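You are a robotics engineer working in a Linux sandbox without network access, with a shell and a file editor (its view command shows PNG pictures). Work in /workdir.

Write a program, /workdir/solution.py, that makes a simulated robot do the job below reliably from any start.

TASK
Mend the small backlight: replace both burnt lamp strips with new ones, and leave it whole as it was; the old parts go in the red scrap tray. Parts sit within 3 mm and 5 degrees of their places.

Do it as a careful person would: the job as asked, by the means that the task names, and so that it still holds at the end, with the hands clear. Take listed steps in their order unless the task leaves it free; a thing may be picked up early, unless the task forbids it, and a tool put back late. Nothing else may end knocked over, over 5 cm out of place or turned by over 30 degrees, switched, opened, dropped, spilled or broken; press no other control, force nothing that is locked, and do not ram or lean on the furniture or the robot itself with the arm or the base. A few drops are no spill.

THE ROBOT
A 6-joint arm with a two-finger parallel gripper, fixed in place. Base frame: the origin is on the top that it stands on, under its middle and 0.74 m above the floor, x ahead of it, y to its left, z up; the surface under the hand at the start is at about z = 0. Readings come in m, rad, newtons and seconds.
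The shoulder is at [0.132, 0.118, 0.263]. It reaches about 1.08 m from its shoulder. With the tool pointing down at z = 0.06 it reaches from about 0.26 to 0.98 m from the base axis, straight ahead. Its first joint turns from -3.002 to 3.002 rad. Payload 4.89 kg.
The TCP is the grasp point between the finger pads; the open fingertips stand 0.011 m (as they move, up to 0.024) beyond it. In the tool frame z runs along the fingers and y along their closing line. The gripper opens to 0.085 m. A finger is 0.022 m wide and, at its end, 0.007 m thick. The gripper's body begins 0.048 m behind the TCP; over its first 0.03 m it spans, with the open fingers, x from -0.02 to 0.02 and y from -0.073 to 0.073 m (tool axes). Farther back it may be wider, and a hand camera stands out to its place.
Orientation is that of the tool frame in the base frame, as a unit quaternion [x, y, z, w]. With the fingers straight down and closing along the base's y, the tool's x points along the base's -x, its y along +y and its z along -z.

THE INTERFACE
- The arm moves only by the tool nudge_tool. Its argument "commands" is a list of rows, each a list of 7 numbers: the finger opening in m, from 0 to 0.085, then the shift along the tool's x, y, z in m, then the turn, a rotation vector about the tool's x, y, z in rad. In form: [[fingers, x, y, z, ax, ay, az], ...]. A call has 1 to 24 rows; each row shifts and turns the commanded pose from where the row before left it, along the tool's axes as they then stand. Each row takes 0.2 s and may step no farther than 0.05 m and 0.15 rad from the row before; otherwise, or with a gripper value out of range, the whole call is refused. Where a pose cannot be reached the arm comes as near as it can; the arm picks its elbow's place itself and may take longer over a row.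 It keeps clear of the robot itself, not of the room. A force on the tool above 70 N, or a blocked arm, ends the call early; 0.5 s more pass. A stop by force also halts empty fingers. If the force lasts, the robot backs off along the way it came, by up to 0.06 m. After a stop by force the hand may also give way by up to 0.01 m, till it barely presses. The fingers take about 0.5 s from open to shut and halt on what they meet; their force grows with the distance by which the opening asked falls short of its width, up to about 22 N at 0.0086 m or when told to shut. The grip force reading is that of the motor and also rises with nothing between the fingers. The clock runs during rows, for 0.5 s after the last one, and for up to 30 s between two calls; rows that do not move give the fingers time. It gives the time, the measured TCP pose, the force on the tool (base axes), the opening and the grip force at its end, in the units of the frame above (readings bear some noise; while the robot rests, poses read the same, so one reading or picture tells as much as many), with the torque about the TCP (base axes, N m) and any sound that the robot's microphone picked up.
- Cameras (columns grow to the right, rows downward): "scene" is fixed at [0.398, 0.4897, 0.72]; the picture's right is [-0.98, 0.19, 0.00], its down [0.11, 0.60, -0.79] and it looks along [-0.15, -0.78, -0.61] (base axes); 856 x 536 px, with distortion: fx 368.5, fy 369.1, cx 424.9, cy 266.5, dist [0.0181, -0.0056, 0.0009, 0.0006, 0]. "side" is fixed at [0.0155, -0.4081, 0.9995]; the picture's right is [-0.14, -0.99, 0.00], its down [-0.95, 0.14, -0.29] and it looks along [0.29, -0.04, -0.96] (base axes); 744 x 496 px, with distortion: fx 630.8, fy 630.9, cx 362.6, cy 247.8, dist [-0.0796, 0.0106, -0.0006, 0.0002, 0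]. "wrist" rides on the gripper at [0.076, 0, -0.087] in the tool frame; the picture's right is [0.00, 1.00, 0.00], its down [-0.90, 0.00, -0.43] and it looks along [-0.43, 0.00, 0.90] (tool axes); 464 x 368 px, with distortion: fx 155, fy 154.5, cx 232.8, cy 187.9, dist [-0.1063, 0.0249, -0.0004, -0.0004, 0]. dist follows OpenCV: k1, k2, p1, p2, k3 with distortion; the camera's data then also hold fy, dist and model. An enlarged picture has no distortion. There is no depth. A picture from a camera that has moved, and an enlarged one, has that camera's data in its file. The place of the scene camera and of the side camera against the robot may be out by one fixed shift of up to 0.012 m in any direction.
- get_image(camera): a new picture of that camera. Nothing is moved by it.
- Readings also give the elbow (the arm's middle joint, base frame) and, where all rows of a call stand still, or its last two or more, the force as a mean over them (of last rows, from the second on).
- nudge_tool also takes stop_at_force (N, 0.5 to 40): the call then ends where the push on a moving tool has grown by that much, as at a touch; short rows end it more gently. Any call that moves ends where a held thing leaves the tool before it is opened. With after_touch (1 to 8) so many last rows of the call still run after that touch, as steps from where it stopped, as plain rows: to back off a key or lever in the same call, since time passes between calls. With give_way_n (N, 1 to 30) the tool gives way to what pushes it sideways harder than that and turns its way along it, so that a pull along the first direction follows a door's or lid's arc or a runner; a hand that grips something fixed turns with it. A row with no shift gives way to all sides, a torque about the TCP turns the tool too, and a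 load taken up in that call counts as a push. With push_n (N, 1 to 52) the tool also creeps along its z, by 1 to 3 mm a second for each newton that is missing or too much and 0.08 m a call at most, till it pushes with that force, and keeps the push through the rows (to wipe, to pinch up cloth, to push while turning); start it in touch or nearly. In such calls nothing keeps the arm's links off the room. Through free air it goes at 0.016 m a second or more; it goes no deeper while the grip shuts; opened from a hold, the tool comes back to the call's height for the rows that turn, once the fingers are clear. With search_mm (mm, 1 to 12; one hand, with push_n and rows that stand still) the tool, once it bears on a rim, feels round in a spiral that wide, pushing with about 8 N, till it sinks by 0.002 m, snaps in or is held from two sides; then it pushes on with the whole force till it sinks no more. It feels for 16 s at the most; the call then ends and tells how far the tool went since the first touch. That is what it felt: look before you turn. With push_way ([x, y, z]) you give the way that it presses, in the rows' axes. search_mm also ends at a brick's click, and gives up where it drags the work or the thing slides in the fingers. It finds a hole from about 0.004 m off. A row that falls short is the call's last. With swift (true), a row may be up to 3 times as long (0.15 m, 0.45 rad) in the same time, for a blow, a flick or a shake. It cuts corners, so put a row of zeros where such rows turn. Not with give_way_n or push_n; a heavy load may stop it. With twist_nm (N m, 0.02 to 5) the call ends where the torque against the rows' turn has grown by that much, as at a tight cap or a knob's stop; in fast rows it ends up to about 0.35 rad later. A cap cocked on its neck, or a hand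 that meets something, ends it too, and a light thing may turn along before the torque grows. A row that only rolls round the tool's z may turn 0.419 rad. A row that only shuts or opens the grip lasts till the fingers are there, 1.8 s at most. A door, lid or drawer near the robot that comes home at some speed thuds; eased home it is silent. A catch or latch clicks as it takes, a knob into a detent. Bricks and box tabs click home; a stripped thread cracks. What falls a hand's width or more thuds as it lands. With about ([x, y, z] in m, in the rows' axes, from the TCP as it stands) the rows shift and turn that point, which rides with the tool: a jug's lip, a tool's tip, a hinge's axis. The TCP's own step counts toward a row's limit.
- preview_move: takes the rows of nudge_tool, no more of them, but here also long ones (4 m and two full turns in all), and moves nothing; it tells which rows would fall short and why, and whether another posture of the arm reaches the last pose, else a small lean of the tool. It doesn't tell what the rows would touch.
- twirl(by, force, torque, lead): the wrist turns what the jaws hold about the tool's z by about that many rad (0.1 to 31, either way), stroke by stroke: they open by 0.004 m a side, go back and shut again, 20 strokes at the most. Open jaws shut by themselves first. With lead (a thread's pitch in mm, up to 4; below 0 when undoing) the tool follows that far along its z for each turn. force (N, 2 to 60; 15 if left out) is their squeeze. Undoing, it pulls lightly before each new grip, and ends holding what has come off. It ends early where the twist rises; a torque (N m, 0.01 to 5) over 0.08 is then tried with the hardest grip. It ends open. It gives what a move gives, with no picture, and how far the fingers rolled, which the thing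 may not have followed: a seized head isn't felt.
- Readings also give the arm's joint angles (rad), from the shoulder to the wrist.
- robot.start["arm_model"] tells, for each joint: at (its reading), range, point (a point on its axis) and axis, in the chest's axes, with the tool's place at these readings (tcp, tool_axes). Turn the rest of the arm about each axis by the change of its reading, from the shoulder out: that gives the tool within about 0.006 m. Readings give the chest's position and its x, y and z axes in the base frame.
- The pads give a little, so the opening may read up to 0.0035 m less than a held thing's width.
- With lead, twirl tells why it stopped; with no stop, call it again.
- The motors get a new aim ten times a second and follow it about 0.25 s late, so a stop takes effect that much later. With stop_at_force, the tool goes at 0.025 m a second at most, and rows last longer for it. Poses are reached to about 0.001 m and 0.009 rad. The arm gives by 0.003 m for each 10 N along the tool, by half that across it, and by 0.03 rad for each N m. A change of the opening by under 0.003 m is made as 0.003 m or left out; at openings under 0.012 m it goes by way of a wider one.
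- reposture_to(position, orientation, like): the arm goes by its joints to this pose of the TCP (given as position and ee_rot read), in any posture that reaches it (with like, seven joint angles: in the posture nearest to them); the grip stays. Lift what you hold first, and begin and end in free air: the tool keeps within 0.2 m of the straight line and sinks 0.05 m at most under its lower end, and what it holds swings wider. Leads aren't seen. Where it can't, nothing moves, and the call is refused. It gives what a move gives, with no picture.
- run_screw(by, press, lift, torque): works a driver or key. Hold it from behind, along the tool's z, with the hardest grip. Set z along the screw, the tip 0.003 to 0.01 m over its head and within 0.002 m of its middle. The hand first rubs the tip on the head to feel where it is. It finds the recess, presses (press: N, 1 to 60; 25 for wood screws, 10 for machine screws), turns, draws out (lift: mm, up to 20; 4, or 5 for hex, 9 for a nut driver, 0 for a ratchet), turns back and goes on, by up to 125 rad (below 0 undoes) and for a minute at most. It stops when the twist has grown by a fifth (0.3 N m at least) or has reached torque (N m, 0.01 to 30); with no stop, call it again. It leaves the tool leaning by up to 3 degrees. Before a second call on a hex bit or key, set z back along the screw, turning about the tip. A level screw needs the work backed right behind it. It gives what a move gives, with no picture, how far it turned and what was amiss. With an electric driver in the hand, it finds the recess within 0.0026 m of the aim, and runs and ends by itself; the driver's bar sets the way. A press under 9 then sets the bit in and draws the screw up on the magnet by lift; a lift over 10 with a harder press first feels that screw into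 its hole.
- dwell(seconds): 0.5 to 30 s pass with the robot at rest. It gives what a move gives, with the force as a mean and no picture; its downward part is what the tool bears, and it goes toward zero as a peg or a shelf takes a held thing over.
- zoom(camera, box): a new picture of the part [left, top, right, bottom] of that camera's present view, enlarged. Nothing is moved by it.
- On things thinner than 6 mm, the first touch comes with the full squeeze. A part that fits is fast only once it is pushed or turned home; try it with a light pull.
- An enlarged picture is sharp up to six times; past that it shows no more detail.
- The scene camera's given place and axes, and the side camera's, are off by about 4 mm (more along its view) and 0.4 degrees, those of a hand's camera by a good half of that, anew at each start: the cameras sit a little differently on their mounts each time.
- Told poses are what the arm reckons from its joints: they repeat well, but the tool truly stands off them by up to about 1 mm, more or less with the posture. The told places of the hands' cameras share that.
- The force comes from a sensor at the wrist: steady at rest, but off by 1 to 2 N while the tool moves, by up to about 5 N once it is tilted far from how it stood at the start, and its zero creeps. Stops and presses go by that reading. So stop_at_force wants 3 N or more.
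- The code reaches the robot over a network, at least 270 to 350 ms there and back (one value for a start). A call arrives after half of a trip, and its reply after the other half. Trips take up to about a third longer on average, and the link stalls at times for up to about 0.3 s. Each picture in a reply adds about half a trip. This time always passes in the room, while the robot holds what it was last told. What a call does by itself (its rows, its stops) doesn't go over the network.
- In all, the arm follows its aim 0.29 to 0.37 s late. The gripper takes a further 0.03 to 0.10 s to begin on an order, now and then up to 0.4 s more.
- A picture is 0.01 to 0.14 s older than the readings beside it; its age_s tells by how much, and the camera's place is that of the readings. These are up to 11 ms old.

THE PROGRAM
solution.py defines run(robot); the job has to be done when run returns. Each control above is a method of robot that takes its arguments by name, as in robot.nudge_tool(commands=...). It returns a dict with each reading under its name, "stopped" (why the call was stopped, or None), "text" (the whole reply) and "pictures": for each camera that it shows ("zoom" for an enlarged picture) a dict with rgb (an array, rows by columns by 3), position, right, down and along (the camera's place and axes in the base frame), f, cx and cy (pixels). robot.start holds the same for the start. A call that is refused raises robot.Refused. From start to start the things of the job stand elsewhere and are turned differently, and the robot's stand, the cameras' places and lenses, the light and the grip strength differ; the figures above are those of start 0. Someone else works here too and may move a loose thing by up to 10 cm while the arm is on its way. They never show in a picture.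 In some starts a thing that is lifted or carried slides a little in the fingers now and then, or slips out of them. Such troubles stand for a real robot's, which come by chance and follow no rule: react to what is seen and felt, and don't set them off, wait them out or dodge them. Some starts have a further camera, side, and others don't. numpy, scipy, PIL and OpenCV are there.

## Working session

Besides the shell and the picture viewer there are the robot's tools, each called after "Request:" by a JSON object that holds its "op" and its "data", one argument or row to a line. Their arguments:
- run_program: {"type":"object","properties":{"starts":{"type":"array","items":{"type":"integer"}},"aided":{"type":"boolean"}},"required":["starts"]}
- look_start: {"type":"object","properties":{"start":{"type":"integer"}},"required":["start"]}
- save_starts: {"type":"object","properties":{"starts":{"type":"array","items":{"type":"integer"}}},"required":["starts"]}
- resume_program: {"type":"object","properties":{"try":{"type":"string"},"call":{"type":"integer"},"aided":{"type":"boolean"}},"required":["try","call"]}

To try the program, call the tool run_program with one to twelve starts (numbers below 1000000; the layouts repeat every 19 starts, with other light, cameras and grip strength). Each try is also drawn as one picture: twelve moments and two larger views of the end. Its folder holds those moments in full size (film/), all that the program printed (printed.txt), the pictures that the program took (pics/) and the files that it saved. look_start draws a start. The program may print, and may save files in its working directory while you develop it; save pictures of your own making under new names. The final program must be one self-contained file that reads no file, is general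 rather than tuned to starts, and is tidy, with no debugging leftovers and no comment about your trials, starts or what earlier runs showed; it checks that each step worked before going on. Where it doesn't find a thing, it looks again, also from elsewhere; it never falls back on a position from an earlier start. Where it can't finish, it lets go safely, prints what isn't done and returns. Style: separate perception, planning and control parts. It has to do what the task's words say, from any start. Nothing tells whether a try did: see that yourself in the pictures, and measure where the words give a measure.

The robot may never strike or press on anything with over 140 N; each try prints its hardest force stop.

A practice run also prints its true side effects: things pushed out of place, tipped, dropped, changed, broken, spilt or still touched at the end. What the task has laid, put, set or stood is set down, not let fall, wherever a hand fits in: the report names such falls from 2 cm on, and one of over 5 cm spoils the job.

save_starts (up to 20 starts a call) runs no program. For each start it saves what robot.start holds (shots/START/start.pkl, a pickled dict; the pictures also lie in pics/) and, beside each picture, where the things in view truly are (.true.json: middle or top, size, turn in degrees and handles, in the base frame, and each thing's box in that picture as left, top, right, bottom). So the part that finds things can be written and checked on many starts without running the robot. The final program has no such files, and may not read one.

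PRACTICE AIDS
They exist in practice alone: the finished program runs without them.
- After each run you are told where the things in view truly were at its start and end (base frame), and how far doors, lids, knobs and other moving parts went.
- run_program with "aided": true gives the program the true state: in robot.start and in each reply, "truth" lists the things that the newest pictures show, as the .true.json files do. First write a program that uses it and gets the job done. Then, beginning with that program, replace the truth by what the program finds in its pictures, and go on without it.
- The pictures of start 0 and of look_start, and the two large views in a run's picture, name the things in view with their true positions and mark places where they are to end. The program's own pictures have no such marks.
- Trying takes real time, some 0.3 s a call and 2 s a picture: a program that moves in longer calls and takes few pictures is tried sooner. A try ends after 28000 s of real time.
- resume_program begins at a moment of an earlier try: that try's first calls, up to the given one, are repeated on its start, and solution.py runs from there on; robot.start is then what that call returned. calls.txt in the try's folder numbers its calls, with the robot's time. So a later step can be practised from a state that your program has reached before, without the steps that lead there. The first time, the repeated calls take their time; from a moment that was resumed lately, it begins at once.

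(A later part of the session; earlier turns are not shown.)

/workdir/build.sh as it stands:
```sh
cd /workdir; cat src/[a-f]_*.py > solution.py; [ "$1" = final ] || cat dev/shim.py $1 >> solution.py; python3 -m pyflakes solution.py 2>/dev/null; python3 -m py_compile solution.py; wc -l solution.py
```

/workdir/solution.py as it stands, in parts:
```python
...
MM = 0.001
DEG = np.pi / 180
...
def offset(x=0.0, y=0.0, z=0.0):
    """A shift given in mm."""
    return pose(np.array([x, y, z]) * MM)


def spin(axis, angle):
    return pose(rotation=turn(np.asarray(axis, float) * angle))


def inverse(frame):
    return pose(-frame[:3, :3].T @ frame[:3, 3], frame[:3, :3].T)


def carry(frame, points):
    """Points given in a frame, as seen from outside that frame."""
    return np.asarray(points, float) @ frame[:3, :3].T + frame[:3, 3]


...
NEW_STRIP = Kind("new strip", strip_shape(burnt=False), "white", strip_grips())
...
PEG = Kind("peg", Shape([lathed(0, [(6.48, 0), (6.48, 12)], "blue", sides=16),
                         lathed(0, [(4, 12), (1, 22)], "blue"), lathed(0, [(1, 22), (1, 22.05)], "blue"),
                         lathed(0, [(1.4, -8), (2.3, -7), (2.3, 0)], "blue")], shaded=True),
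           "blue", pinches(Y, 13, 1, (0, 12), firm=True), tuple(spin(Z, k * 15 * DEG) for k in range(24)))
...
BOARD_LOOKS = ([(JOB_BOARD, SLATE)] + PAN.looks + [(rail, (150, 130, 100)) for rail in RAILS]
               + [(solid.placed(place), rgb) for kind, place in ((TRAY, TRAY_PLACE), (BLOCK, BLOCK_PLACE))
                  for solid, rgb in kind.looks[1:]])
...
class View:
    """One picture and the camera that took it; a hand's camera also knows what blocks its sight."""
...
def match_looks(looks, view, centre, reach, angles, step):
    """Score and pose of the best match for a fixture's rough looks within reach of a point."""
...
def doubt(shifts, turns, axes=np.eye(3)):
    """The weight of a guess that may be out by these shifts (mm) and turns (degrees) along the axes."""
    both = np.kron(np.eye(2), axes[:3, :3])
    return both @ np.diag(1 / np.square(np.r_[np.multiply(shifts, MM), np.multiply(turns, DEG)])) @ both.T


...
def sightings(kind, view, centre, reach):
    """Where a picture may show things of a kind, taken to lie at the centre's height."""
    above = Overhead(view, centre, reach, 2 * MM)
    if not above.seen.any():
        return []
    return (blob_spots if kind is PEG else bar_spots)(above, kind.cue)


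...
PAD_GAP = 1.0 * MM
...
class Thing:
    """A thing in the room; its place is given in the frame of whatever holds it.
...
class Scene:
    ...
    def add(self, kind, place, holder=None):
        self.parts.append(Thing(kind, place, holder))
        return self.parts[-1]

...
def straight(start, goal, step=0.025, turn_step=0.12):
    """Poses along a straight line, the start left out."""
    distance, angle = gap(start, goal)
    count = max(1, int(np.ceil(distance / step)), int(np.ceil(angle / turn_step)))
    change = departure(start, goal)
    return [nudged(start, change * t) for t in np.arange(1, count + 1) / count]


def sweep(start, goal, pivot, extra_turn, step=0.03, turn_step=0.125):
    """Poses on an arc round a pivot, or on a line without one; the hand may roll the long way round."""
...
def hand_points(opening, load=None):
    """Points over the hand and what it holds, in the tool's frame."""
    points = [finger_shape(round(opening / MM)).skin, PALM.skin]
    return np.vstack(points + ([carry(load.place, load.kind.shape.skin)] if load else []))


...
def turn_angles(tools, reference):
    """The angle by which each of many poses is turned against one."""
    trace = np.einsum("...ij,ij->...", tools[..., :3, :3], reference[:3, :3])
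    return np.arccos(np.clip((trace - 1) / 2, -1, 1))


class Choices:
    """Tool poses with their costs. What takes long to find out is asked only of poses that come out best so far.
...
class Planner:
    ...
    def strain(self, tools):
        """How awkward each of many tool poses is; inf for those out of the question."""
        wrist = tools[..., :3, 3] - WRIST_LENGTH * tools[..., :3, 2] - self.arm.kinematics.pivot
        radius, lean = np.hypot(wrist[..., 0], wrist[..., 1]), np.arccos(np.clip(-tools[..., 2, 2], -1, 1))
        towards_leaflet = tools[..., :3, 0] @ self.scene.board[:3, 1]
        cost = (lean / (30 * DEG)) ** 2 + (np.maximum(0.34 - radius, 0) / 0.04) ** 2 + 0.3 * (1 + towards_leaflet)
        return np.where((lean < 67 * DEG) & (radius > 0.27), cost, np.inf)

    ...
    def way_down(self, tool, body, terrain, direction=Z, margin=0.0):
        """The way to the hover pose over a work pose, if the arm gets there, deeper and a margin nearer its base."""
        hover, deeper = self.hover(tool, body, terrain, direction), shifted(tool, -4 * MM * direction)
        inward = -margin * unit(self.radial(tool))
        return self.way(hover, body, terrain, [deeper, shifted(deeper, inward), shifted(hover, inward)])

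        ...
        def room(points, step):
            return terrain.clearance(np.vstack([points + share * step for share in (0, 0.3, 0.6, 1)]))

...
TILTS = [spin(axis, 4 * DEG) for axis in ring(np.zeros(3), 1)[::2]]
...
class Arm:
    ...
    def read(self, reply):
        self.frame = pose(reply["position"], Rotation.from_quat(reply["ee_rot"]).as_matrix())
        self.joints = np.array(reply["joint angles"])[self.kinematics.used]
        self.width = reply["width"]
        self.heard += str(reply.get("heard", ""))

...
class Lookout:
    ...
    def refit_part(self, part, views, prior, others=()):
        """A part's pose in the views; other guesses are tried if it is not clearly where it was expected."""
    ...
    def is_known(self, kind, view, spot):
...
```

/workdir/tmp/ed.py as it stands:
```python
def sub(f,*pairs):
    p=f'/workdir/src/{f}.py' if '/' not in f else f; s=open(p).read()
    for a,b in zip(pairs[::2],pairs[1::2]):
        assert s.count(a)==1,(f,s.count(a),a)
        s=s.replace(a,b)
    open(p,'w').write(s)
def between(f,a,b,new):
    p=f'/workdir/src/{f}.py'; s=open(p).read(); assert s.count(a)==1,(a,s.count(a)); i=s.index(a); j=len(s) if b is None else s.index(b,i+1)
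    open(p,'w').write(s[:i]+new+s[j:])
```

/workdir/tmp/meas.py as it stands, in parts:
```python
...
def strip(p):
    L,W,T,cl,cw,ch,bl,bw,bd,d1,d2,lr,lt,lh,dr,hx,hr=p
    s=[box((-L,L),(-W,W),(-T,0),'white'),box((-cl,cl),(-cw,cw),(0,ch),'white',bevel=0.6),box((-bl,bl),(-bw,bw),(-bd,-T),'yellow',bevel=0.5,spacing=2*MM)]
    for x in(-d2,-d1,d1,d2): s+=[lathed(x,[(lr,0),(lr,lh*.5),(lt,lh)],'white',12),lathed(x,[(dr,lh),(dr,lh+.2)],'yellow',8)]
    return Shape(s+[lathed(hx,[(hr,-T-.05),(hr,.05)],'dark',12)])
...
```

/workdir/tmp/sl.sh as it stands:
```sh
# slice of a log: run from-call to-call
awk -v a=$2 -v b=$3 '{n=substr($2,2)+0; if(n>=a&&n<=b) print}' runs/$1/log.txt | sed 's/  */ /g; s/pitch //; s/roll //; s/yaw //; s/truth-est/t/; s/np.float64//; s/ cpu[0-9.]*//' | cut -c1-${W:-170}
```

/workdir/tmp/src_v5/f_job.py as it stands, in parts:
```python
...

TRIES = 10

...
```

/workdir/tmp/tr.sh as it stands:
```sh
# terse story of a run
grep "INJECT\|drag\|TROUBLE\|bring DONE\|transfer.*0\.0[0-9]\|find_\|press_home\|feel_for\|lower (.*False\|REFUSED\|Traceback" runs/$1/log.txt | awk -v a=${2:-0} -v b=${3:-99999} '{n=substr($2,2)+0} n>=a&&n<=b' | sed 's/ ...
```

```bash
cd /workdir && sh tmp/tr.sh 024_start372 330 500; W=175 sh tmp/sl.sh 024_start372 355 372 | grep -v preview; echo; W=175 sh tmp/sl.sh 024_start363 548 570 | grep -v preview
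```

```text
#337 bring DONE peg -> peg block real 877
#339 transfer ('burnt strip', 'scrap tray', 144, ((0.24), 0.018, '[50.0 -0.0 47.5 | -89.9 0.0 0.1]'))
#358 bring DONE burnt strip -> scrap tray real 926
#360 transfer ('new strip', 'backlight', 96, ((1.46), 0.0032, '[-291.3 42.6 52.3 | -166.4 6.2 4.2]'))
#364 take !! a new strip is not where it was expected
#388 find_part
#390 transfer ('new strip', 'backlight', 96, ((1.46), 0.0032, '[-297.3 37.3 48.1 | -174.4 -45.4 -0.1]'))
#416 find_part
#418 transfer ('new strip', 'backlight', 96, ((0.48), 0.022, '[15.1 0.9 40.9 | -179.6 -0.8 -0.2]'))
#444 find_part
#446 transfer ('new strip', 'backlight', 96, ((0.41), 0.022, '[16.4 0.6 44.3 | 179.5 -36.1 -0.1]'))
#472 find_part
#474 transfer ('new strip', 'backlight', 1, ((0.24), 0.018, '[0.1 0.1 46.1 | -90.2 0.2 -0.1]'))
#495 bring DONE new strip -> backlight real 1266
#497 transfer ('peg', 'backlight', 24, (0.15, 0.013, '[-268.6 -110.6 46.9 | -120.1 -15.0 -0.0]'))
 606.5 #355 mv1 g26 f- [286.9 -12.4 44.3 | -90.1 0.3 0.1] F [ 0.4 -0.4 -1. ] w26.0/0 
 608.6 #356 mv5 g26 f- [286.8 -12.5 80.1 | -90.1 0.3 -0.0] F [-0.1 0.1 -1. ] w26.0/0 
 608.6 #358 fit065 burnt strip n1 like 0.81 [287.6 -12.3 20.8 | -90.1 0.0 -0.4] moved [-0.6 0.6 0.1] [-0.4 0. -0.1] t [-0.5 0.2 -0.8]
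 608.6 #358 leave
 608.6 #358 bring DONE burnt strip -> scrap tray real 926
 608.6 #358 transfer ('new strip', 'backlight', 1, None)
 608.6 #358 transfer ('new strip', 'backlight', 1, None)
 608.6 #360 transfer ('new strip', 'backlight', 96, ((1.46), 0.0032, '[-291.3 42.6 52.3 | -166.4 6.2 4.2]'))
 617.2 #362 mv23 g14 f- [-291.9 45.3 82.6 | -166.2 6.4 4.4] F [ 0.3 -0.8 -0.7] w14.0/0 
 617.2 #364 fit066 new strip n1 like 0.15 [-299.0 38.7 23.9 | -76.6 -4.1 141.8] moved [-0.1 -0.1 -0.1] [ 0.6 0.1 -0.2] t [-2.3 8.4 -4.4]
 617.2 #364 take TROUBLE a new strip is not where it was expected
 620.2 #365 mv4 g14 f- [-292.2 46.0 102.5 | -166.2 6.4 4.4] F [ 0.5 -0.1 -0.9] w14.0/0 
 620.2 #365 get_clear
 623.6 #367 mv6 g85 f- [-233.9 71.1 114.8 | -150.3 -0.1 -0.2] F [ 0.2 -0.4 -0.7] w84.8/0 
 623.6 #367 look_from
 626.8 #370 mv6 g85 f- [-158.4 75.9 97.8 | -164.0 -14.6 -4.1] F [ 0.1 -0.4 -0.8] w84.8/0 
 626.8 #370 look_from

 996.1 #548 mv3 g0 f6 [-278.3 -85.0 61.6 | 104.7 33.7 -0.1] F [ 0.9 1.4 -0.6] w12.7/44 
 997.6 #549 mv2 g0 f6 [-277.9 -85.1 58.7 | 105.0 33.4 0.4] F [ 0.6 0.8 -0.5] w12.7/44 
 999.6 #550 mv12 g0 f10 [-278.4 -84.7 53.4 | 105.0 33.4 0.4] F [1.6 1.2 2. ] w12.7/44 stopped in row 6: the force on the tool changed by as much as was aske
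1010.9 #551 mv2 g0 f- [-275.7 -76.4 43.8 | 103.0 34.7 0.6] F [0.3 0.9 6.4] w12.7/44 stopped in row 2: it sank and bears again, or is held from two sides; 
1010.9 #551 feel_for_hole
1012.1 #552 mv1 g0 f- [-275.7 -76.3 43.9 | 103.0 34.7 0.6] F [0.1 0.5 0.1] w12.7/43 
1012.1 #552 lower (np.True_, '[-278.2 -84.9 48.8 | 104.9 33.5 -0.0]')
1013.5 #553 mv1 g21 f- [-275.7 -76.3 43.8 | 103.0 34.7 0.6] F [ 0.1 0.7 -0.5] w21.7/0 
1015.6 #554 mv5 g21 f- [-275.9 -76.3 82.8 | 103.0 34.7 0.6] F [ 0.1 0.6 -1.9] w21.7/0 
1015.6 #556 fit106 fixture7 n1 like 0.44 [-300.2 -112.3 -0.5 | -0.2 0.0 0.0] moved [-0.1 0.3 -0.5] [ 0. 0. -0.1] 
1015.6 #556 leave TROUBLE the peg block is not where it was
1018.9 #557 mv3 g21 f- [-276.0 -76.7 102.8 | 103.0 34.7 0.6] F [-0.3 0.5 -1.5] w21.7/0 
1018.9 #557 get_clear
1024.7 #559 mv19 g85 f- [-232.5 -123.1 349.7 | -150.9 -7.3 13.2] F [ 0.2 0.8 -0.8] w85.3/0 
1024.7 #559 look_from
1024.7 #560 match_looks (0.86, (array([ 180.2, -221.3]), -91))
1029.0 #562 mv10 g85 f- [-271.7 -97.1 169.8 | -134.3 -10.3 -10.7] F [-0.6 0.5 -1. ] w85.3/0 
1029.0 #562 look_from
1029.0 #563 fit107 fixture7 n1 like 0.61 [-299.6 -110.7 0.3 | -0.0 -0.0 0.0] moved [0.5 0.9 0.3] [ 0. -0. 1.1] 
1029.0 #563 find_fixture
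1029.0 #565 transfer ('peg', 'backlight', 24, (0.15, 0.013000000000000001, '[-268.3 -108.5 47.1 | -120.0 -15.0 -0.0]'))
1034.0 #567 mv7 g21 f- [-267.9 -108.6 70.8 | -120.2 -15.2 -0.2] F [-0.1 0.2 -0.6] w21.1/0 
1034.0 #569 fit108 fixture7 n1 like 0.57 [-300.1 -111.5 0.1 | -0.1 -0.0 -0.0] moved [-0.5 -0.8 0.1] [-0. -0. -0.1] 
1034.0 #569 fit109 peg n1 like 0.16 [-269.0 -108.3 21.1 | -75.1 -0.0 -0.0] moved [-2.9 1.9 1. ] [-0. -0. -0.] t [14.4 3.4 -1.1]
1034.0 #569 fit110 peg n6 like 0.22 [-268.6 -108.0 20.8 | -75.2 -3.5 2.0] moved [-3.1 2.4 0.5] [-2. -3.5 0.1] t [13.8 3.4 -0.8]
1034.0 #569 take TROUBLE a peg is not where it was expected
1037.4 #570 mv3 g21 f- [-268.3 -108.6 90.6 | -120.2 -15.2 -0.2] F [-0.7 0.7 -1.7] w21.1/0 
1037.4 #570 get_clear
```

```bash
cd /workdir && sed -i 's/^TRIES = 10/TRIES = 14/' src/f_job.py && sh build.sh final && python3 - <<'E'
import ast, re, collections
s=open('solution.py').read(); t=ast.parse(s)
names=collections.Counter(re.findall(r'[A-Za-z_]\w*', s))
defs=set()
for n in ast.walk(t):
    if isinstance(n,(ast.FunctionDef,ast.ClassDef)): defs.add(n.name)
    if isinstance(n,ast.Name) and isinstance(n.ctx,ast.Store): defs.add(n.id)
    if isinstance(n,ast.Attribute) and isinstance(n.ctx,ast.Store): defs.add(n.attr)
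    if isinstance(n,ast.arg): defs.add(n.arg)
print('once:', [d for d in defs if names[d]==1])
# unused args / locals
for f in ast.walk(t):
    if isinstance(f,ast.FunctionDef):
        loads={n.id for n in ast.walk(f) if isinstance(n,ast.Name) and isinstance(n.ctx,ast.Load)}
        st={n.id for n in ast.walk(f) if isinstance(n,ast.Name) and isinstance(n.ctx,ast.Store)}|{a.arg for a in f.args.args}
        u=st-loads-{'_','self'}
        if u: print(f.name,u)
for i,l in enumerate(s.split('\n'),1):
    if len(l)>120: print(i,len(l),l.strip()[:70])
E
grep -n "#" solution.py | grep -v "=====" | head -30; python3 -m pyflakes solution.py
```

```text
1822 solution.py
once: ['run']
260 123 return points[keep], normals[keep], lengths[keep], owner[keep], np.whe
729 121 ways = [np.eye(4)] + [spin(Z, yaw * DEG) @ spin(Y, tilt * DEG) for yaw
879 122 for x, y, cost in ((18, 13, 0), (18, -13, 0.3), (23, 13, 0.6), (23, -1
1088 126 round_base = straight(first, out) + sweep(out, back, self.arm.kinemati
1126 122 return max(PAD_GAP - room, 0) / (2 * MM) + 1.5 * (room_beside < min(ro
1130 122 return self.way_down(tool, hand_points(grip.opening, Thing(kind, inver
1138 123 tools, costs = frames[:, None] @ np.array([grip.tool for grip in grips
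1146 129 costs = np.array([grip.cost for grip in grips]) + sum(2 * (turn_angles
1175 123 """To drag a part by its top onto more open ground: the way to over it
1190 124 choices = Choices(tools, self.strain(tools), lambda _, tool: 0 if room
1404 121 return self.refit_part(part, views, doubt((2, 2, 2), (0.4, 0.4, 0.1)),
1483 123 for spot in [spot for spot in sightings(kind, wide, centre, reach) if 
1703 124 matches = [match_looks(BOARD_LOOKS, View(picture), np.array([0.25, 0])
23:# Geometry
264:# The parts
265:#
266:# The job board's frame has x along the row of strips towards the tray and y
267:# along the strips, away from the pegs. A strip's frame lies on top of its
268:# circuit board, with x towards its hole; a peg's lies at its shoulder.
402:# The fixtures also have rough looks from above: bodies with red, green and blue, the lowest first.
426:# Perception
739:# Planning
1214:# Control
1676:# The job
python3.13: No module named pyflakes
```

```bash
cd /workdir && python3 - <<'E'
import sys; sys.path.insert(0,'tmp')
from ed import sub
sub('a_geometry',
'''        return points[keep], normals[keep], lengths[keep], owner[keep], np.where(inner, "shade", self.colours[owner])[keep]
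''','''        colours = np.where(inner, "shade", self.colours[owner])
        return points[keep], normals[keep], lengths[keep], owner[keep], colours[keep]
''')
sub('c_see',
'''        ways = [np.eye(4)] + [spin(Z, yaw * DEG) @ spin(Y, tilt * DEG) for yaw in range(0, 360, 30) for tilt in (45, 90)]
        ways = [way @ offset(z=-7) for way in ways]
''','''        toppled = [spin(Z, yaw * DEG) @ spin(Y, tilt * DEG) for yaw in range(0, 360, 30) for tilt in (45, 90)]
        ways = [way @ offset(z=-7) for way in [np.eye(4)] + toppled]
''')
sub('d_plan',
'''        lanes = [(side * x, side * y, cost) for side in (1, -1)
                 for x, y, cost in ((18, 13, 0), (18, -13, 0.3), (23, 13, 0.6), (23, -13, 0.9), (10, 13, 1), (0, -13, 2))]
''','''        one_side = ((18, 13, 0), (18, -13, 0.3), (23, 13, 0.6), (23, -13, 0.9), (10, 13, 1), (0, -13, 2))
        lanes = [(side * x, side * y, cost) for side in (1, -1) for x, y, cost in one_side]
''',
'''            round_base = straight(first, out) + sweep(out, back, self.arm.kinematics.pivot, extra_turn) + straight(back, last)
''','''            arc = sweep(out, back, self.arm.kinematics.pivot, extra_turn)
            round_base = straight(first, out) + arc + straight(back, last)
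''',
'''            return max(PAD_GAP - room, 0) / (2 * MM) + 1.5 * (room_beside < min(room, 0) - MM) if room > least else np.inf
''','''            if room <= least:
                return np.inf
            return max(PAD_GAP - room, 0) / (2 * MM) + 1.5 * (room_beside < min(room, 0) - MM)
''',
'''            grip = grips[index[1]]
            return self.way_down(tool, hand_points(grip.opening, Thing(kind, inverse(grip.tool))), terrain, margin=margin)
''','''            grip = grips[index[1]]
            body = hand_points(grip.opening, Thing(kind, inverse(grip.tool)))
            return self.way_down(tool, body, terrain, margin=margin)
''',
'''        tools, costs = frames[:, None] @ np.array([grip.tool for grip in grips]), np.where(free, target.costs or 0, np.inf)
''','''        tools = frames[:, None] @ np.array([grip.tool for grip in grips])
        costs = np.where(free, target.costs or 0, np.inf)
''',
'''        costs = np.array([grip.cost for grip in grips]) + sum(2 * (turn_angles(takes, miss) < 20 * DEG) for miss in thing.misses)
''','''        like_misses = sum(turn_angles(takes, miss) < 20 * DEG for miss in thing.misses)
        costs = np.array([grip.cost for grip in grips]) + 2 * like_misses
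''',
'''        """To drag a part by its top onto more open ground: the way to over it, the touching pose and the step; or None."""
''','''        """To drag a part by its top to more open ground: the way there, the touching pose and the step; or None."""
''',
'''            choices = Choices(tools, self.strain(tools), lambda _, tool: 0 if room(carry(tool, body), step) > 0 else np.inf,
''','''            choices = Choices(tools, self.strain(tools),
                              lambda _, tool: 0 if room(carry(tool, body), step) > 0 else np.inf,
''')
sub('e_control',
'''            return self.refit_part(part, views, doubt((2, 2, 2), (0.4, 0.4, 0.1)), [part.frame @ tilt for tilt in TILTS])
''','''            leaning = [part.frame @ tilt for tilt in TILTS]
            return self.refit_part(part, views, doubt((2, 2, 2), (0.4, 0.4, 0.1)), leaning)
''',
'''            for spot in [spot for spot in sightings(kind, wide, centre, reach) if not self.is_known(kind, wide, spot)][:5]:
''','''            spots = [spot for spot in sightings(kind, wide, centre, reach) if not self.is_known(kind, wide, spot)]
            for spot in spots[:5]:
''')
sub('f_job',
'''        for bearing in (-60, -20, 20, None):
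            matches = [match_looks(BOARD_LOOKS, View(picture), np.array([0.25, 0]), 0.7, np.arange(0, 360, 4) * DEG, 8 * MM)
''','''        any_way_round = np.arange(0, 360, 4) * DEG
        for bearing in (-60, -20, 20, None):
            matches = [match_looks(BOARD_LOOKS, View(picture), 0.25 * X, 0.7, any_way_round, 8 * MM)
''')
E
sh build.sh final; awk 'length>120' solution.py | wc -l; python3 - <<'E'
import sys; sys.path.insert(0,'/workdir')
import solution as s, numpy as np
print(len(s.PEG.grips), len(s.NEW_STRIP.grips))
print(sum(np.array([[True,False]]) for _ in range(2)))
E
grep -n "open(\|pickle\|truth\|_log\|print(" solution.py; rm -rf tmp/src_v6; cp -r src tmp/src_v6
```

```text
1833 solution.py
0
1880 2264
[[2 0]]
1832:            print(f"Stopped: {trouble}.")
1833:    print("Not done: " + "; ".join(job.to_do) + "." if job.to_do else "The backlight is mended.")
```

Request:
{"op": "run_program", "data": {
  "starts": [400,401,402,403,404,405,406,407,408,409],
  "aided": false
}}

```text
start 400: the program ran to its end; ended at 574 s after 491 calls; force stops 0; side effects: none; picture: runs/025_start400/film.png
truly, at the start (base frame, m): white lamp strip middle [0.292, -0.125, 0.01], turned 104.0 degrees; spacer peg middle [0.136, -0.37, 0.03], turned -90.0 degrees; white lamp strip middle [0.192, -0.47, 0.025], turned -90.0 degrees; spacer peg middle [0.136, -0.47, 0.03], turned -90.0 degrees; white lamp strip middle [0.217, -0.25, 0.022], turned -90.0 degrees; spacer peg middle [0.136, -0.57, 0.03], turned -90.0 degrees; white lamp strip middle [0.192, -0.67, 0.025], turned -90.0 degrees; spacer peg middle [0.136, -0.67, 0.03], turned -90.0 degrees; burnt lamp strip middle [0.192, -0.37, 0.025], turned -90.0 degrees; burnt lamp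 strip middle [0.192, -0.57, 0.025], turned -90.0 degrees; scrap tray top [0.192, -0.825, 0.012], turned -90.0 degrees; leaflet middle [0.481, -0.583, 0.133], turned -89.0 degrees; backlight pan middle [0.192, -0.52, 0.017], turned -90.0 degrees; grey job board middle [0.192, -0.525, 0.01], turned -90.0 degrees
truly, at the end (base frame, m): white lamp strip middle [0.192, -0.57, 0.025], turned -90.0 degrees; spacer peg middle [0.136, -0.37, 0.029], turned -102.0 degrees; white lamp strip middle [0.192, -0.47, 0.025], turned -90.0 degrees; spacer peg middle [0.136, -0.47, 0.03], turned -90.0 degrees; white lamp strip middle [0.192, -0.37, 0.025], turned -90.0 degrees; spacer peg middle [0.136, -0.57, 0.03], turned -87.0 degrees; white lamp strip middle [0.192, -0.67, 0.025], turned -90.0 degrees; spacer peg middle [0.136, -0.67, 0.03], turned -90.0 degrees; burnt lamp strip middle [0.205, -0.843, 0.022], turned -90.0 degrees; burnt lamp strip middle [0.18, -0.807, 0.022], turned -90.0 degrees; scrap tray top [0.192, -0.825, 0.012], turned -90.0 degrees; red scrap tray middle [0.192, -0.825, 0.021], turned -90.0 degrees; backlight pan middle [0.192, -0.52, 0.017], turned -90.0 degrees; grey job board middle [0.192, -0.525, 0.01], turned -90.0 degrees; leaflet middle [0.481, -0.583, 0.133], turned -89.0 degrees
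The backlight is mended.

start 401: the program ran to its end; ended at 356 s after 224 calls; force stops 0; side effects: none; picture: runs/025_start401/film.png
truly, at the start (base frame, m): white lamp strip middle [0.317, -0.19, 0.022], turned -90.0 degrees; spacer peg middle [0.236, -0.37, 0.03], turned -90.0 degrees; white lamp strip middle [0.292, -0.47, 0.025], turned -90.0 degrees; spacer peg middle [0.236, -0.47, 0.03], turned -90.0 degrees; white lamp strip middle [0.317, -0.25, 0.022], turned -90.0 degrees; spacer peg middle [0.236, -0.57, 0.03], turned -90.0 degrees; white lamp strip middle [0.292, -0.67, 0.025], turned -90.0 degrees; spacer peg middle [0.236, -0.67, 0.03], turned -90.0 degrees; burnt lamp strip middle [0.292, -0.37, 0.025], turned -90.0 degrees; burnt lamp strip middle [0.292, -0.57, 0.025], turned -90.0 degrees; scrap tray top [0.292, -0.825, 0.012], turned -90.0 degrees; backlight pan middle [0.292, -0.52, 0.017], turned -90.0 degrees; grey job board middle [0.292, -0.525, 0.01], turned -90.0 degrees
truly, at the end (base frame, m): white lamp strip middle [0.292, -0.57, 0.025], turned -90.0 degrees; spacer peg middle [0.236, -0.37, 0.029], turned -120.0 degrees; white lamp strip middle [0.292, -0.47, 0.025], turned -90.0 degrees; spacer peg middle [0.236, -0.47, 0.03], turned -90.0 degrees; white lamp strip middle [0.292, -0.37, 0.025], turned -90.0 degrees; spacer peg middle [0.236, -0.57, 0.03], turned -118.0 degrees; white lamp strip middle [0.292, -0.67, 0.025], turned -90.0 degrees; spacer peg middle [0.236, -0.67, 0.03], turned -90.0 degrees; burnt lamp strip middle [0.306, -0.843, 0.022], turned -90.0 degrees; burnt lamp strip middle [0.28, -0.807, 0.022], turned -90.0 degrees; scrap tray top [0.292, -0.825, 0.012], turned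 -90.0 degrees; red scrap tray middle [0.292, -0.825, 0.021], turned -90.0 degrees; backlight pan middle [0.292, -0.52, 0.017], turned -90.0 degrees; grey job board middle [0.292, -0.525, 0.01], turned -90.0 degrees; leaflet middle [0.552, -0.494, 0.133], turned -91.0 degrees
The backlight is mended.

start 402: the program ran to its end; ended at 440 s after 254 calls; force stops 0; side effects: none; picture: runs/025_start402/film.png
truly, at the start (base frame, m): white lamp strip middle [0.288, 0.161, 0.022], turned -45.0 degrees; spacer peg middle [0.358, -0.024, 0.03], turned -45.0 degrees; white lamp strip middle [0.468, -0.055, 0.025], turned -45.0 degrees; spacer peg middle [0.429, -0.095, 0.03], turned -45.0 degrees; white lamp strip middle [0.33, 0.118, 0.022], turned -45.0 degrees; spacer peg middle [0.499, -0.165, 0.03], turned -45.0 degrees; white lamp strip middle [0.61, -0.197, 0.025], turned -45.0 degrees; spacer peg middle [0.57, -0.236, 0.03], turned -45.0 degrees; burnt lamp strip middle [0.397, 0.016, 0.025], turned -45.0 degrees; burnt lamp strip middle [0.539, -0.126, 0.025], turned -45.0 degrees; scrap tray top [0.719, -0.306, 0.012], turned -45.0 degrees; leaflet middle [0.687, 0.133, 0.133], turned -46.0 degrees
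truly, at the end (base frame, m): white lamp strip middle [0.539, -0.126, 0.025], turned -45.0 degrees; spacer peg middle [0.358, -0.024, 0.029], turned -80.0 degrees; white lamp strip middle [0.468, -0.055, 0.025], turned -45.0 degrees; spacer peg middle [0.429, -0.095, 0.03], turned -45.0 degrees; white lamp strip middle [0.397, 0.016, 0.025], turned -45.0 degrees; spacer peg middle [0.499, -0.166, 0.029], turned -75.0 degrees; white lamp strip middle [0.61, -0.197, 0.025], turned -45.0 degrees; spacer peg middle [0.57, -0.236, 0.03], turned -45.0 degrees; burnt lamp strip middle [0.743, -0.308, 0.022], turned -45.0 degrees; burnt lamp strip middle [0.698, -0.302, 0.022], turned -45.0 degrees; scrap tray top [0.719, -0.306, 0.012], turned -45.0 degrees; red scrap tray middle [0.719, -0.306, 0.021], turned -45.0 degrees; backlight pan middle [0.504, -0.091, 0.017], turned -45.0 degrees; grey job board middle [0.507, -0.094, 0.01], turned -45.0 degrees
The backlight is mended.

start 403: the program ran to its end; ended at 332 s after 214 calls; force stops 0; side effects: none; picture: runs/025_start403/film.png
truly, at the start (base frame, m): white lamp strip middle [0.856, -0.319, 0.015], turned 130.0 degrees; spacer peg middle [0.63, -0.236, 0.03], turned 180.0 degrees; white lamp strip middle [0.53, -0.292, 0.025], turned 180.0 degrees; spacer peg middle [0.53, -0.236, 0.03], turned 180.0 degrees; white lamp strip middle [0.75, -0.317, 0.022], turned 180.0 degrees; spacer peg middle [0.43, -0.236, 0.03], turned 180.0 degrees; white lamp strip middle [0.33, -0.292, 0.025], turned 180.0 degrees; spacer peg middle [0.33, -0.236, 0.03], turned 180.0 degrees; burnt lamp strip middle [0.63, -0.292, 0.025], turned 180.0 degrees; burnt lamp strip middle [0.43, -0.292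, 0.025], turned 180.0 degrees; scrap tray top [0.175, -0.292, 0.012], turned 180.0 degrees; leaflet middle [0.404, -0.576, 0.133], turned 178.0 degrees; backlight pan middle [0.48, -0.292, 0.017], turned 180.0 degrees; red scrap tray middle [0.175, -0.292, 0.021], turned 180.0 degrees; grey job board middle [0.475, -0.292, 0.01], turned 180.0 degrees
truly, at the end (base frame, m): white lamp strip middle [0.856, -0.319, 0.015], turned 130.0 degrees; spacer peg middle [0.63, -0.236, 0.029], turned -179.0 degrees; white lamp strip middle [0.53, -0.292, 0.025], turned 180.0 degrees; spacer peg middle [0.53, -0.236, 0.03], turned 180.0 degrees; white lamp strip middle [0.63, -0.292, 0.025], turned 180.0 degrees; spacer peg middle [0.75, -0.181, 0.027], turned 180.0 degrees; white lamp strip middle [0.33, -0.292, 0.025], turned 180.0 degrees; spacer peg middle [0.33, -0.236, 0.03], turned 180.0 degrees; burnt lamp strip middle [0.193, -0.307, 0.022], turned 180.0 degrees; burnt lamp strip middle [0.167, -0.305, 0.021], turned 180.0 degrees; scrap tray top [0.175, -0.292, 0.012], turned 180.0 degrees; red scrap tray middle [0.175, -0.292, 0.021], turned 180.0 degrees
Stopped: there is no way to a new strip.
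Not done: plug in the new one of strip 3; put back the peg of strip 3; make sure that the burnt strips have stayed in the tray.

start 404: the program ran to its end; ended at 362 s after 227 calls; force stops 0; side effects: none; picture: runs/025_start404/film.png
truly, at the start (base frame, m): white lamp strip middle [0.344, -0.108, 0.018], turned 92.0 degrees; spacer peg middle [0.236, -0.32, 0.03], turned -90.0 degrees; white lamp strip middle [0.292, -0.42, 0.025], turned -90.0 degrees; spacer peg middle [0.236, -0.42, 0.03], turned -90.0 degrees; white lamp strip middle [0.317, -0.2, 0.022], turned -90.0 degrees; spacer peg middle [0.236, -0.52, 0.03], turned -90.0 degrees; white lamp strip middle [0.292, -0.62, 0.025], turned -90.0 degrees; spacer peg middle [0.236, -0.62, 0.03], turned -90.0 degrees; burnt lamp strip middle [0.292, -0.32, 0.025], turned -90.0 degrees; burnt lamp strip middle [0.292, -0.52, 0.025], turned -90.0 degrees; scrap tray top [0.292, -0.775, 0.012], turned -90.0 degrees; backlight pan middle [0.292, -0.47, 0.017], turned -90.0 degrees; grey job board middle [0.292, -0.475, 0.01], turned -90.0 degrees; red scrap tray middle [0.292, -0.775, 0.021], turned -90.0 degrees; leaflet middle [0.57, -0.48, 0.133], turned -92.0 degrees
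truly, at the end (base frame, m): white lamp strip middle [0.292, -0.52, 0.025], turned -90.0 degrees; spacer peg middle [0.236, -0.32, 0.029], turned -91.0 degrees; white lamp strip middle [0.292, -0.42, 0.025], turned -90.0 degrees; spacer peg middle [0.236, -0.42, 0.03], turned -90.0 degrees; white lamp strip middle [0.292, -0.32, 0.025], turned -90.0 degrees; spacer peg middle [0.236, -0.52, 0.029], turned -89.0 degrees; white lamp strip middle [0.292, -0.62, 0.025], turned -90.0 degrees; spacer peg middle [0.236, -0.62, 0.03], turned -90.0 degrees; burnt lamp strip middle [0.307, -0.793, 0.022], turned -90.0 degrees; burnt lamp strip middle [0.28, -0.757, 0.022], turned -89.0 degrees; scrap tray top [0.292, -0.775, 0.012], turned -90.0 degrees; red scrap tray middle [0.292, -0.775, 0.021], turned -90.0 degrees; backlight pan middle [0.292, -0.47, 0.017], turned -90.0 degrees; grey job board middle [0.292, -0.475, 0.01], turned -90.0 degrees; leaflet middle [0.57, -0.48, 0.133], turned -92.0 degrees
The backlight is mended.

start 405: the program ran to its end; ended at 428 s after 255 calls; force stops 0; side effects: none; picture: runs/025_start405/film.png
truly, at the start (base frame, m): white lamp strip middle [0.338, -0.144, 0.015], turned 142.0 degrees; spacer peg middle [0.236, -0.37, 0.03], turned -90.0 degrees; white lamp strip middle [0.292, -0.47, 0.025], turned -90.0 degrees; spacer peg middle [0.236, -0.47, 0.03], turned -90.0 degrees; white lamp strip middle [0.395, -0.277, 0.017], turned -107.0 degrees; spacer peg middle [0.236, -0.57, 0.03], turned -90.0 degrees; white lamp strip middle [0.292, -0.67, 0.025], turned -90.0 degrees; spacer peg middle [0.236, -0.67, 0.03], turned -90.0 degrees; burnt lamp strip middle [0.292, -0.37, 0.025], turned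 -90.0 degrees; burnt lamp strip middle [0.292, -0.57, 0.025], turned -90.0 degrees; scrap tray top [0.292, -0.825, 0.012], turned -90.0 degrees; backlight pan middle [0.292, -0.52, 0.017], turned -90.0 degrees; grey job board middle [0.292, -0.525, 0.01], turned -90.0 degrees; red scrap tray middle [0.292, -0.825, 0.021], turned -90.0 degrees
truly, at the end (base frame, m): white lamp strip middle [0.292, -0.37, 0.025], turned -90.0 degrees; spacer peg middle [0.236, -0.37, 0.029], turned -117.0 degrees; white lamp strip middle [0.292, -0.47, 0.025], turned -90.0 degrees; spacer peg middle [0.236, -0.47, 0.03], turned -90.0 degrees; white lamp strip middle [0.292, -0.57, 0.025], turned -90.0 degrees; spacer peg middle [0.236, -0.57, 0.029], turned -121.0 degrees; white lamp strip middle [0.292, -0.67, 0.025], turned -90.0 degrees; spacer peg middle [0.236, -0.67, 0.03], turned -90.0 degrees; burnt lamp strip middle [0.304, -0.844, 0.022], turned -90.0 degrees; burnt lamp strip middle [0.279, -0.807, 0.022], turned -90.0 degrees; scrap tray top [0.292, -0.825, 0.012], turned -90.0 degrees; red scrap tray middle [0.292, -0.825, 0.021], turned -90.0 degrees; backlight pan middle [0.292, -0.52, 0.017], turned -90.0 degrees; grey job board middle [0.292, -0.525, 0.01], turned -90.0 degrees; leaflet middle [0.565, -0.563, 0.133], turned -91.0 degrees
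The backlight is mended.

start 406: the program ran to its end; ended at 368 s after 224 calls; force stops 0; side effects: none; picture: runs/025_start406/film.png
truly, at the start (base frame, m): white lamp strip middle [0.317, -0.14, 0.022], turned -90.0 degrees; spacer peg middle [0.236, -0.32, 0.03], turned -90.0 degrees; white lamp strip middle [0.292, -0.42, 0.025], turned -90.0 degrees; spacer peg middle [0.236, -0.42, 0.03], turned -90.0 degrees; white lamp strip middle [0.317, -0.2, 0.022], turned -90.0 degrees; spacer peg middle [0.236, -0.52, 0.03], turned -90.0 degrees; white lamp strip middle [0.292, -0.62, 0.025], turned -90.0 degrees; spacer peg middle [0.236, -0.62, 0.03], turned -90.0 degrees; burnt lamp strip middle [0.292, -0.32, 0.025], turned -90.0 degrees; burnt lamp strip middle [0.292, -0.52, 0.025], turned -90.0 degrees; scrap tray top [0.292, -0.775, 0.012], turned -90.0 degrees; leaflet middle [0.57, -0.443, 0.133], turned -86.0 degrees; backlight pan middle [0.292, -0.47, 0.017], turned -90.0 degrees; grey job board middle [0.292, -0.475, 0.01], turned -90.0 degrees
truly, at the end (base frame, m): white lamp strip middle [0.292, -0.52, 0.025], turned -90.0 degrees; spacer peg middle [0.236, -0.32, 0.029], turned -94.0 degrees; white lamp strip middle [0.292, -0.42, 0.025], turned -90.0 degrees; spacer peg middle [0.236, -0.42, 0.03], turned -90.0 degrees; white lamp strip middle [0.292, -0.32, 0.025], turned -90.0 degrees; spacer peg middle [0.236, -0.52, 0.029], turned -89.0 degrees; white lamp strip middle [0.292, -0.62, 0.025], turned -90.0 degrees; spacer peg middle [0.236, -0.62, 0.03], turned -90.0 degrees; burnt lamp strip middle [0.306, -0.793, 0.022], turned -90.0 degrees; burnt lamp strip middle [0.279, -0.758, 0.022], turned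 -90.0 degrees; scrap tray top [0.292, -0.775, 0.012], turned -90.0 degrees; red scrap tray middle [0.292, -0.775, 0.021], turned -90.0 degrees; backlight pan middle [0.292, -0.47, 0.017], turned -90.0 degrees; grey job board middle [0.292, -0.475, 0.01], turned -90.0 degrees
The backlight is mended.

start 407: the program ran to its end; ended at 377 s after 226 calls; force stops 0; side effects: none; picture: runs/025_start407/film.png
truly, at the start (base frame, m): white lamp strip middle [0.862, -0.315, 0.01], turned -163.0 degrees; spacer peg middle [0.63, -0.236, 0.03], turned -180.0 degrees; white lamp strip middle [0.53, -0.292, 0.025], turned -180.0 degrees; spacer peg middle [0.53, -0.236, 0.03], turned -180.0 degrees; white lamp strip middle [0.75, -0.317, 0.022], turned -180.0 degrees; spacer peg middle [0.43, -0.236, 0.03], turned -180.0 degrees; white lamp strip middle [0.33, -0.292, 0.025], turned -180.0 degrees; spacer peg middle [0.33, -0.236, 0.03], turned -180.0 degrees; burnt lamp strip middle [0.63, -0.292, 0.025], turned -180.0 degrees; burnt lamp strip middle [0.43, -0.292, 0.025], turned -180.0 degrees; scrap tray top [0.175, -0.292, 0.012], turned -180.0 degrees
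truly, at the end (base frame, m): white lamp strip middle [0.629, -0.292, 0.025], turned 180.0 degrees; spacer peg middle [0.63, -0.236, 0.029], turned -180.0 degrees; white lamp strip middle [0.529, -0.292, 0.025], turned 180.0 degrees; spacer peg middle [0.53, -0.236, 0.03], turned 180.0 degrees; white lamp strip middle [0.429, -0.292, 0.025], turned 180.0 degrees; spacer peg middle [0.43, -0.236, 0.03], turned -155.0 degrees; white lamp strip middle [0.329, -0.292, 0.025], turned 180.0 degrees; spacer peg middle [0.33, -0.236, 0.03], turned 180.0 degrees; burnt lamp strip middle [0.192, -0.305, 0.022], turned 180.0 degrees; burnt lamp strip middle [0.165, -0.305, 0.021], turned -180.0 degrees; scrap tray top [0.175, -0.292, 0.012], turned -180.0 degrees; red scrap tray middle [0.175, -0.292, 0.021], turned -180.0 degrees; backlight pan middle [0.479, -0.292, 0.017], turned 180.0 degrees; grey job board middle [0.475, -0.292, 0.01], turned -180.0 degrees; leaflet middle [0.514, -0.554, 0.133], turned 176.0 degrees
The backlight is mended.

start 408: the program ran to its end; ended at 396 s after 243 calls; force stops 0; side effects: none; picture: runs/025_start408/film.png
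truly, at the start (base frame, m): white lamp strip middle [0.364, -0.144, 0.017], turned 135.0 degrees; spacer peg middle [0.236, -0.37, 0.03], turned -90.0 degrees; white lamp strip middle [0.292, -0.47, 0.025], turned -90.0 degrees; spacer peg middle [0.236, -0.47, 0.03], turned -90.0 degrees; white lamp strip middle [0.317, -0.25, 0.022], turned -90.0 degrees; spacer peg middle [0.236, -0.57, 0.03], turned -90.0 degrees; white lamp strip middle [0.292, -0.67, 0.025], turned -90.0 degrees; spacer peg middle [0.236, -0.67, 0.03], turned -90.0 degrees; burnt lamp strip middle [0.292, -0.37, 0.025], turned -90.0 degrees; burnt lamp strip middle [0.292, -0.57, 0.025], turned -90.0 degrees; scrap tray top [0.292, -0.825, 0.012], turned -90.0 degrees; backlight pan middle [0.292, -0.52, 0.017], turned -90.0 degrees; grey job board middle [0.292, -0.525, 0.01], turned -90.0 degrees; red scrap tray middle [0.292, -0.825, 0.021], turned -90.0 degrees
truly, at the end (base frame, m): white lamp strip middle [0.292, -0.57, 0.025], turned -90.0 degrees; spacer peg middle [0.236, -0.37, 0.029], turned -120.0 degrees; white lamp strip middle [0.292, -0.47, 0.025], turned -90.0 degrees; spacer peg middle [0.236, -0.47, 0.03], turned -90.0 degrees; white lamp strip middle [0.292, -0.37, 0.025], turned -90.0 degrees; spacer peg middle [0.236, -0.57, 0.029], turned -119.0 degrees; white lamp strip middle [0.292, -0.67, 0.025], turned -90.0 degrees; spacer peg middle [0.236, -0.67, 0.03], turned -90.0 degrees; burnt lamp strip middle [0.306, -0.844, 0.022], turned -90.0 degrees; burnt lamp strip middle [0.28, -0.807, 0.022], turned -90.0 degrees; scrap tray top [0.292, -0.825, 0.012], turned -90.0 degrees; red scrap tray middle [0.292, -0.825, 0.021], turned -90.0 degrees; backlight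 pan middle [0.292, -0.52, 0.017], turned -90.0 degrees; grey job board middle [0.292, -0.525, 0.01], turned -90.0 degrees; leaflet middle [0.561, -0.539, 0.133], turned -87.0 degrees
The backlight is mended.

start 409: the program ran to its end; ended at 381 s after 227 calls; force stops 0; side effects: none; picture: runs/025_start409/film.png
truly, at the start (base frame, m): white lamp strip middle [0.3, -0.153, 0.018], turned -102.0 degrees; spacer peg middle [0.236, -0.37, 0.03], turned -90.0 degrees; white lamp strip middle [0.292, -0.47, 0.025], turned -90.0 degrees; spacer peg middle [0.236, -0.47, 0.03], turned -90.0 degrees; white lamp strip middle [0.361, -0.22, 0.018], turned 81.0 degrees; spacer peg middle [0.236, -0.57, 0.03], turned -90.0 degrees; white lamp strip middle [0.292, -0.67, 0.025], turned -90.0 degrees; spacer peg middle [0.236, -0.67, 0.03], turned -90.0 degrees; burnt lamp strip middle [0.292, -0.37, 0.025], turned -90.0 degrees; burnt lamp strip middle [0.292, -0.57, 0.025], turned -90.0 degrees; scrap tray top [0.292, -0.825, 0.012], turned -90.0 degrees; backlight pan middle [0.292, -0.52, 0.017], turned -90.0 degrees; grey job board middle [0.292, -0.525, 0.01], turned -90.0 degrees
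truly, at the end (base frame, m): white lamp strip middle [0.292, -0.57, 0.025], turned -90.0 degrees; spacer peg middle [0.236, -0.37, 0.029], turned -120.0 degrees; white lamp strip middle [0.292, -0.47, 0.025], turned -90.0 degrees; spacer peg middle [0.236, -0.47, 0.03], turned -90.0 degrees; white lamp strip middle [0.292, -0.37, 0.025], turned -90.0 degrees; spacer peg middle [0.236, -0.57, 0.029], turned -121.0 degrees; white lamp strip middle [0.292, -0.67, 0.025], turned -90.0 degrees; spacer peg middle [0.236, -0.67, 0.03], turned -90.0 degrees; burnt lamp strip middle [0.306, -0.843, 0.022], turned -90.0 degrees; burnt lamp strip middle [0.28, -0.807, 0.022], turned -90.0 degrees; scrap tray top [0.292, -0.825, 0.012], turned -90.0 degrees; red scrap tray middle [0.292, -0.825, 0.021], turned -90.0 degrees; backlight pan middle [0.292, -0.52, 0.017], turned -90.0 degrees; grey job board middle [0.292, -0.525, 0.01], turned -90.0 degrees; leaflet middle [0.575, -0.495, 0.133], turned -92.0 degrees
The backlight is mended.
```

View /workdir/runs/025_start403/film.png

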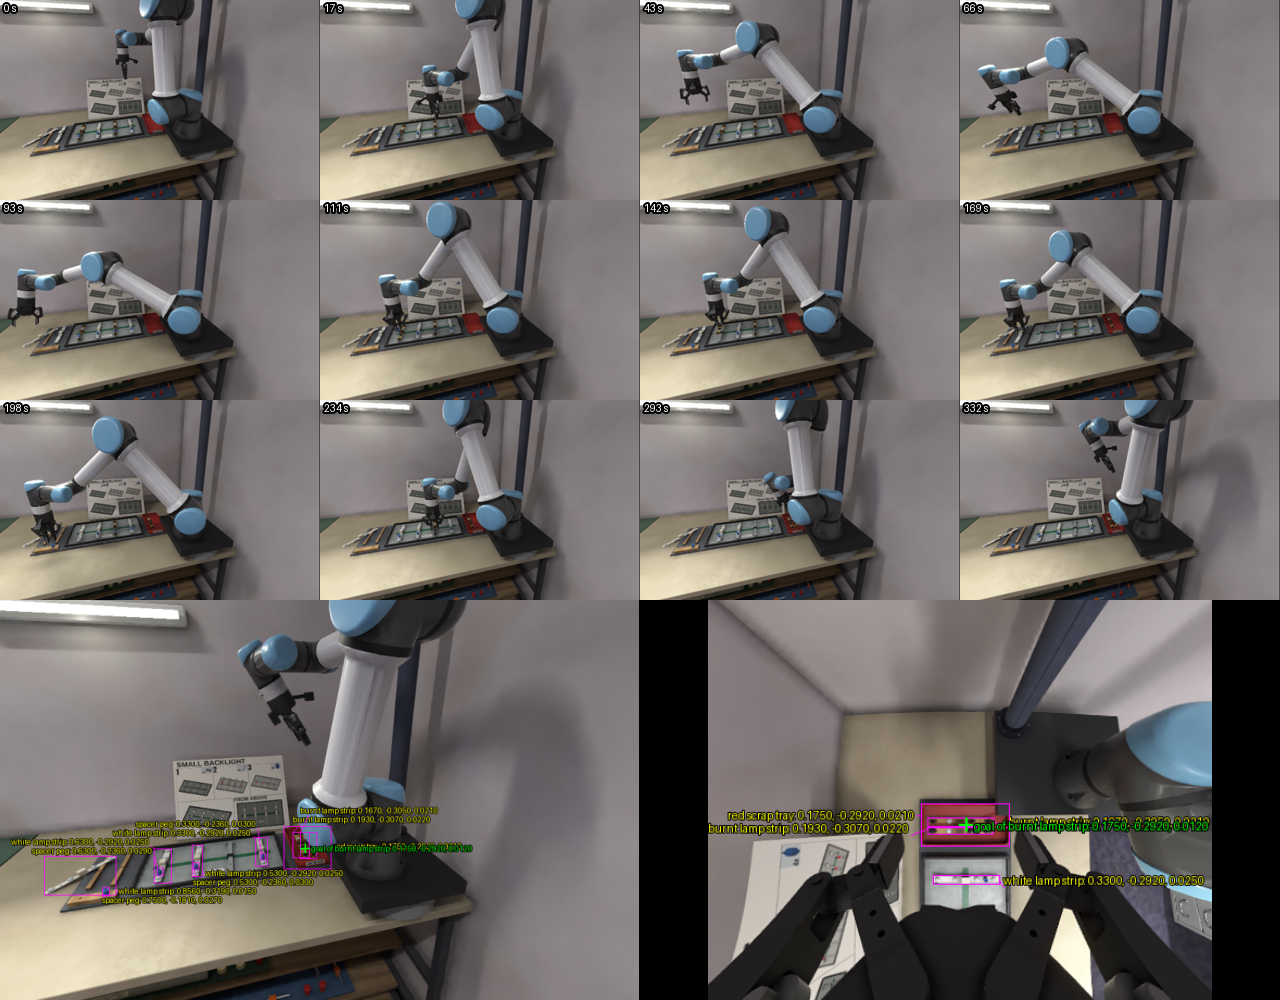

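```bash
cd /workdir; tail -42 runs/025_start403/calls.txt | cut -c1-170 | awk 'NR<14 || NR>36'
```

```text
173 291.7 s nudge_tool
174 292.2 s preview_move
175 292.6 s preview_move
176 294.6 s nudge_tool
177 295.1 s preview_move
178 295.6 s preview_move
179 297.3 s nudge_tool
180 297.8 s preview_move
181 298.2 s preview_move
182 300.0 s nudge_tool
183 300.5 s preview_move
184 300.9 s preview_move
185 302.7 s nudge_tool
209 325.2 s nudge_tool
210 325.7 s preview_move
211 326.1 s preview_move
212 328.0 s nudge_tool
213 329.8 s nudge_tool
214 331.5 s nudge_tool
```

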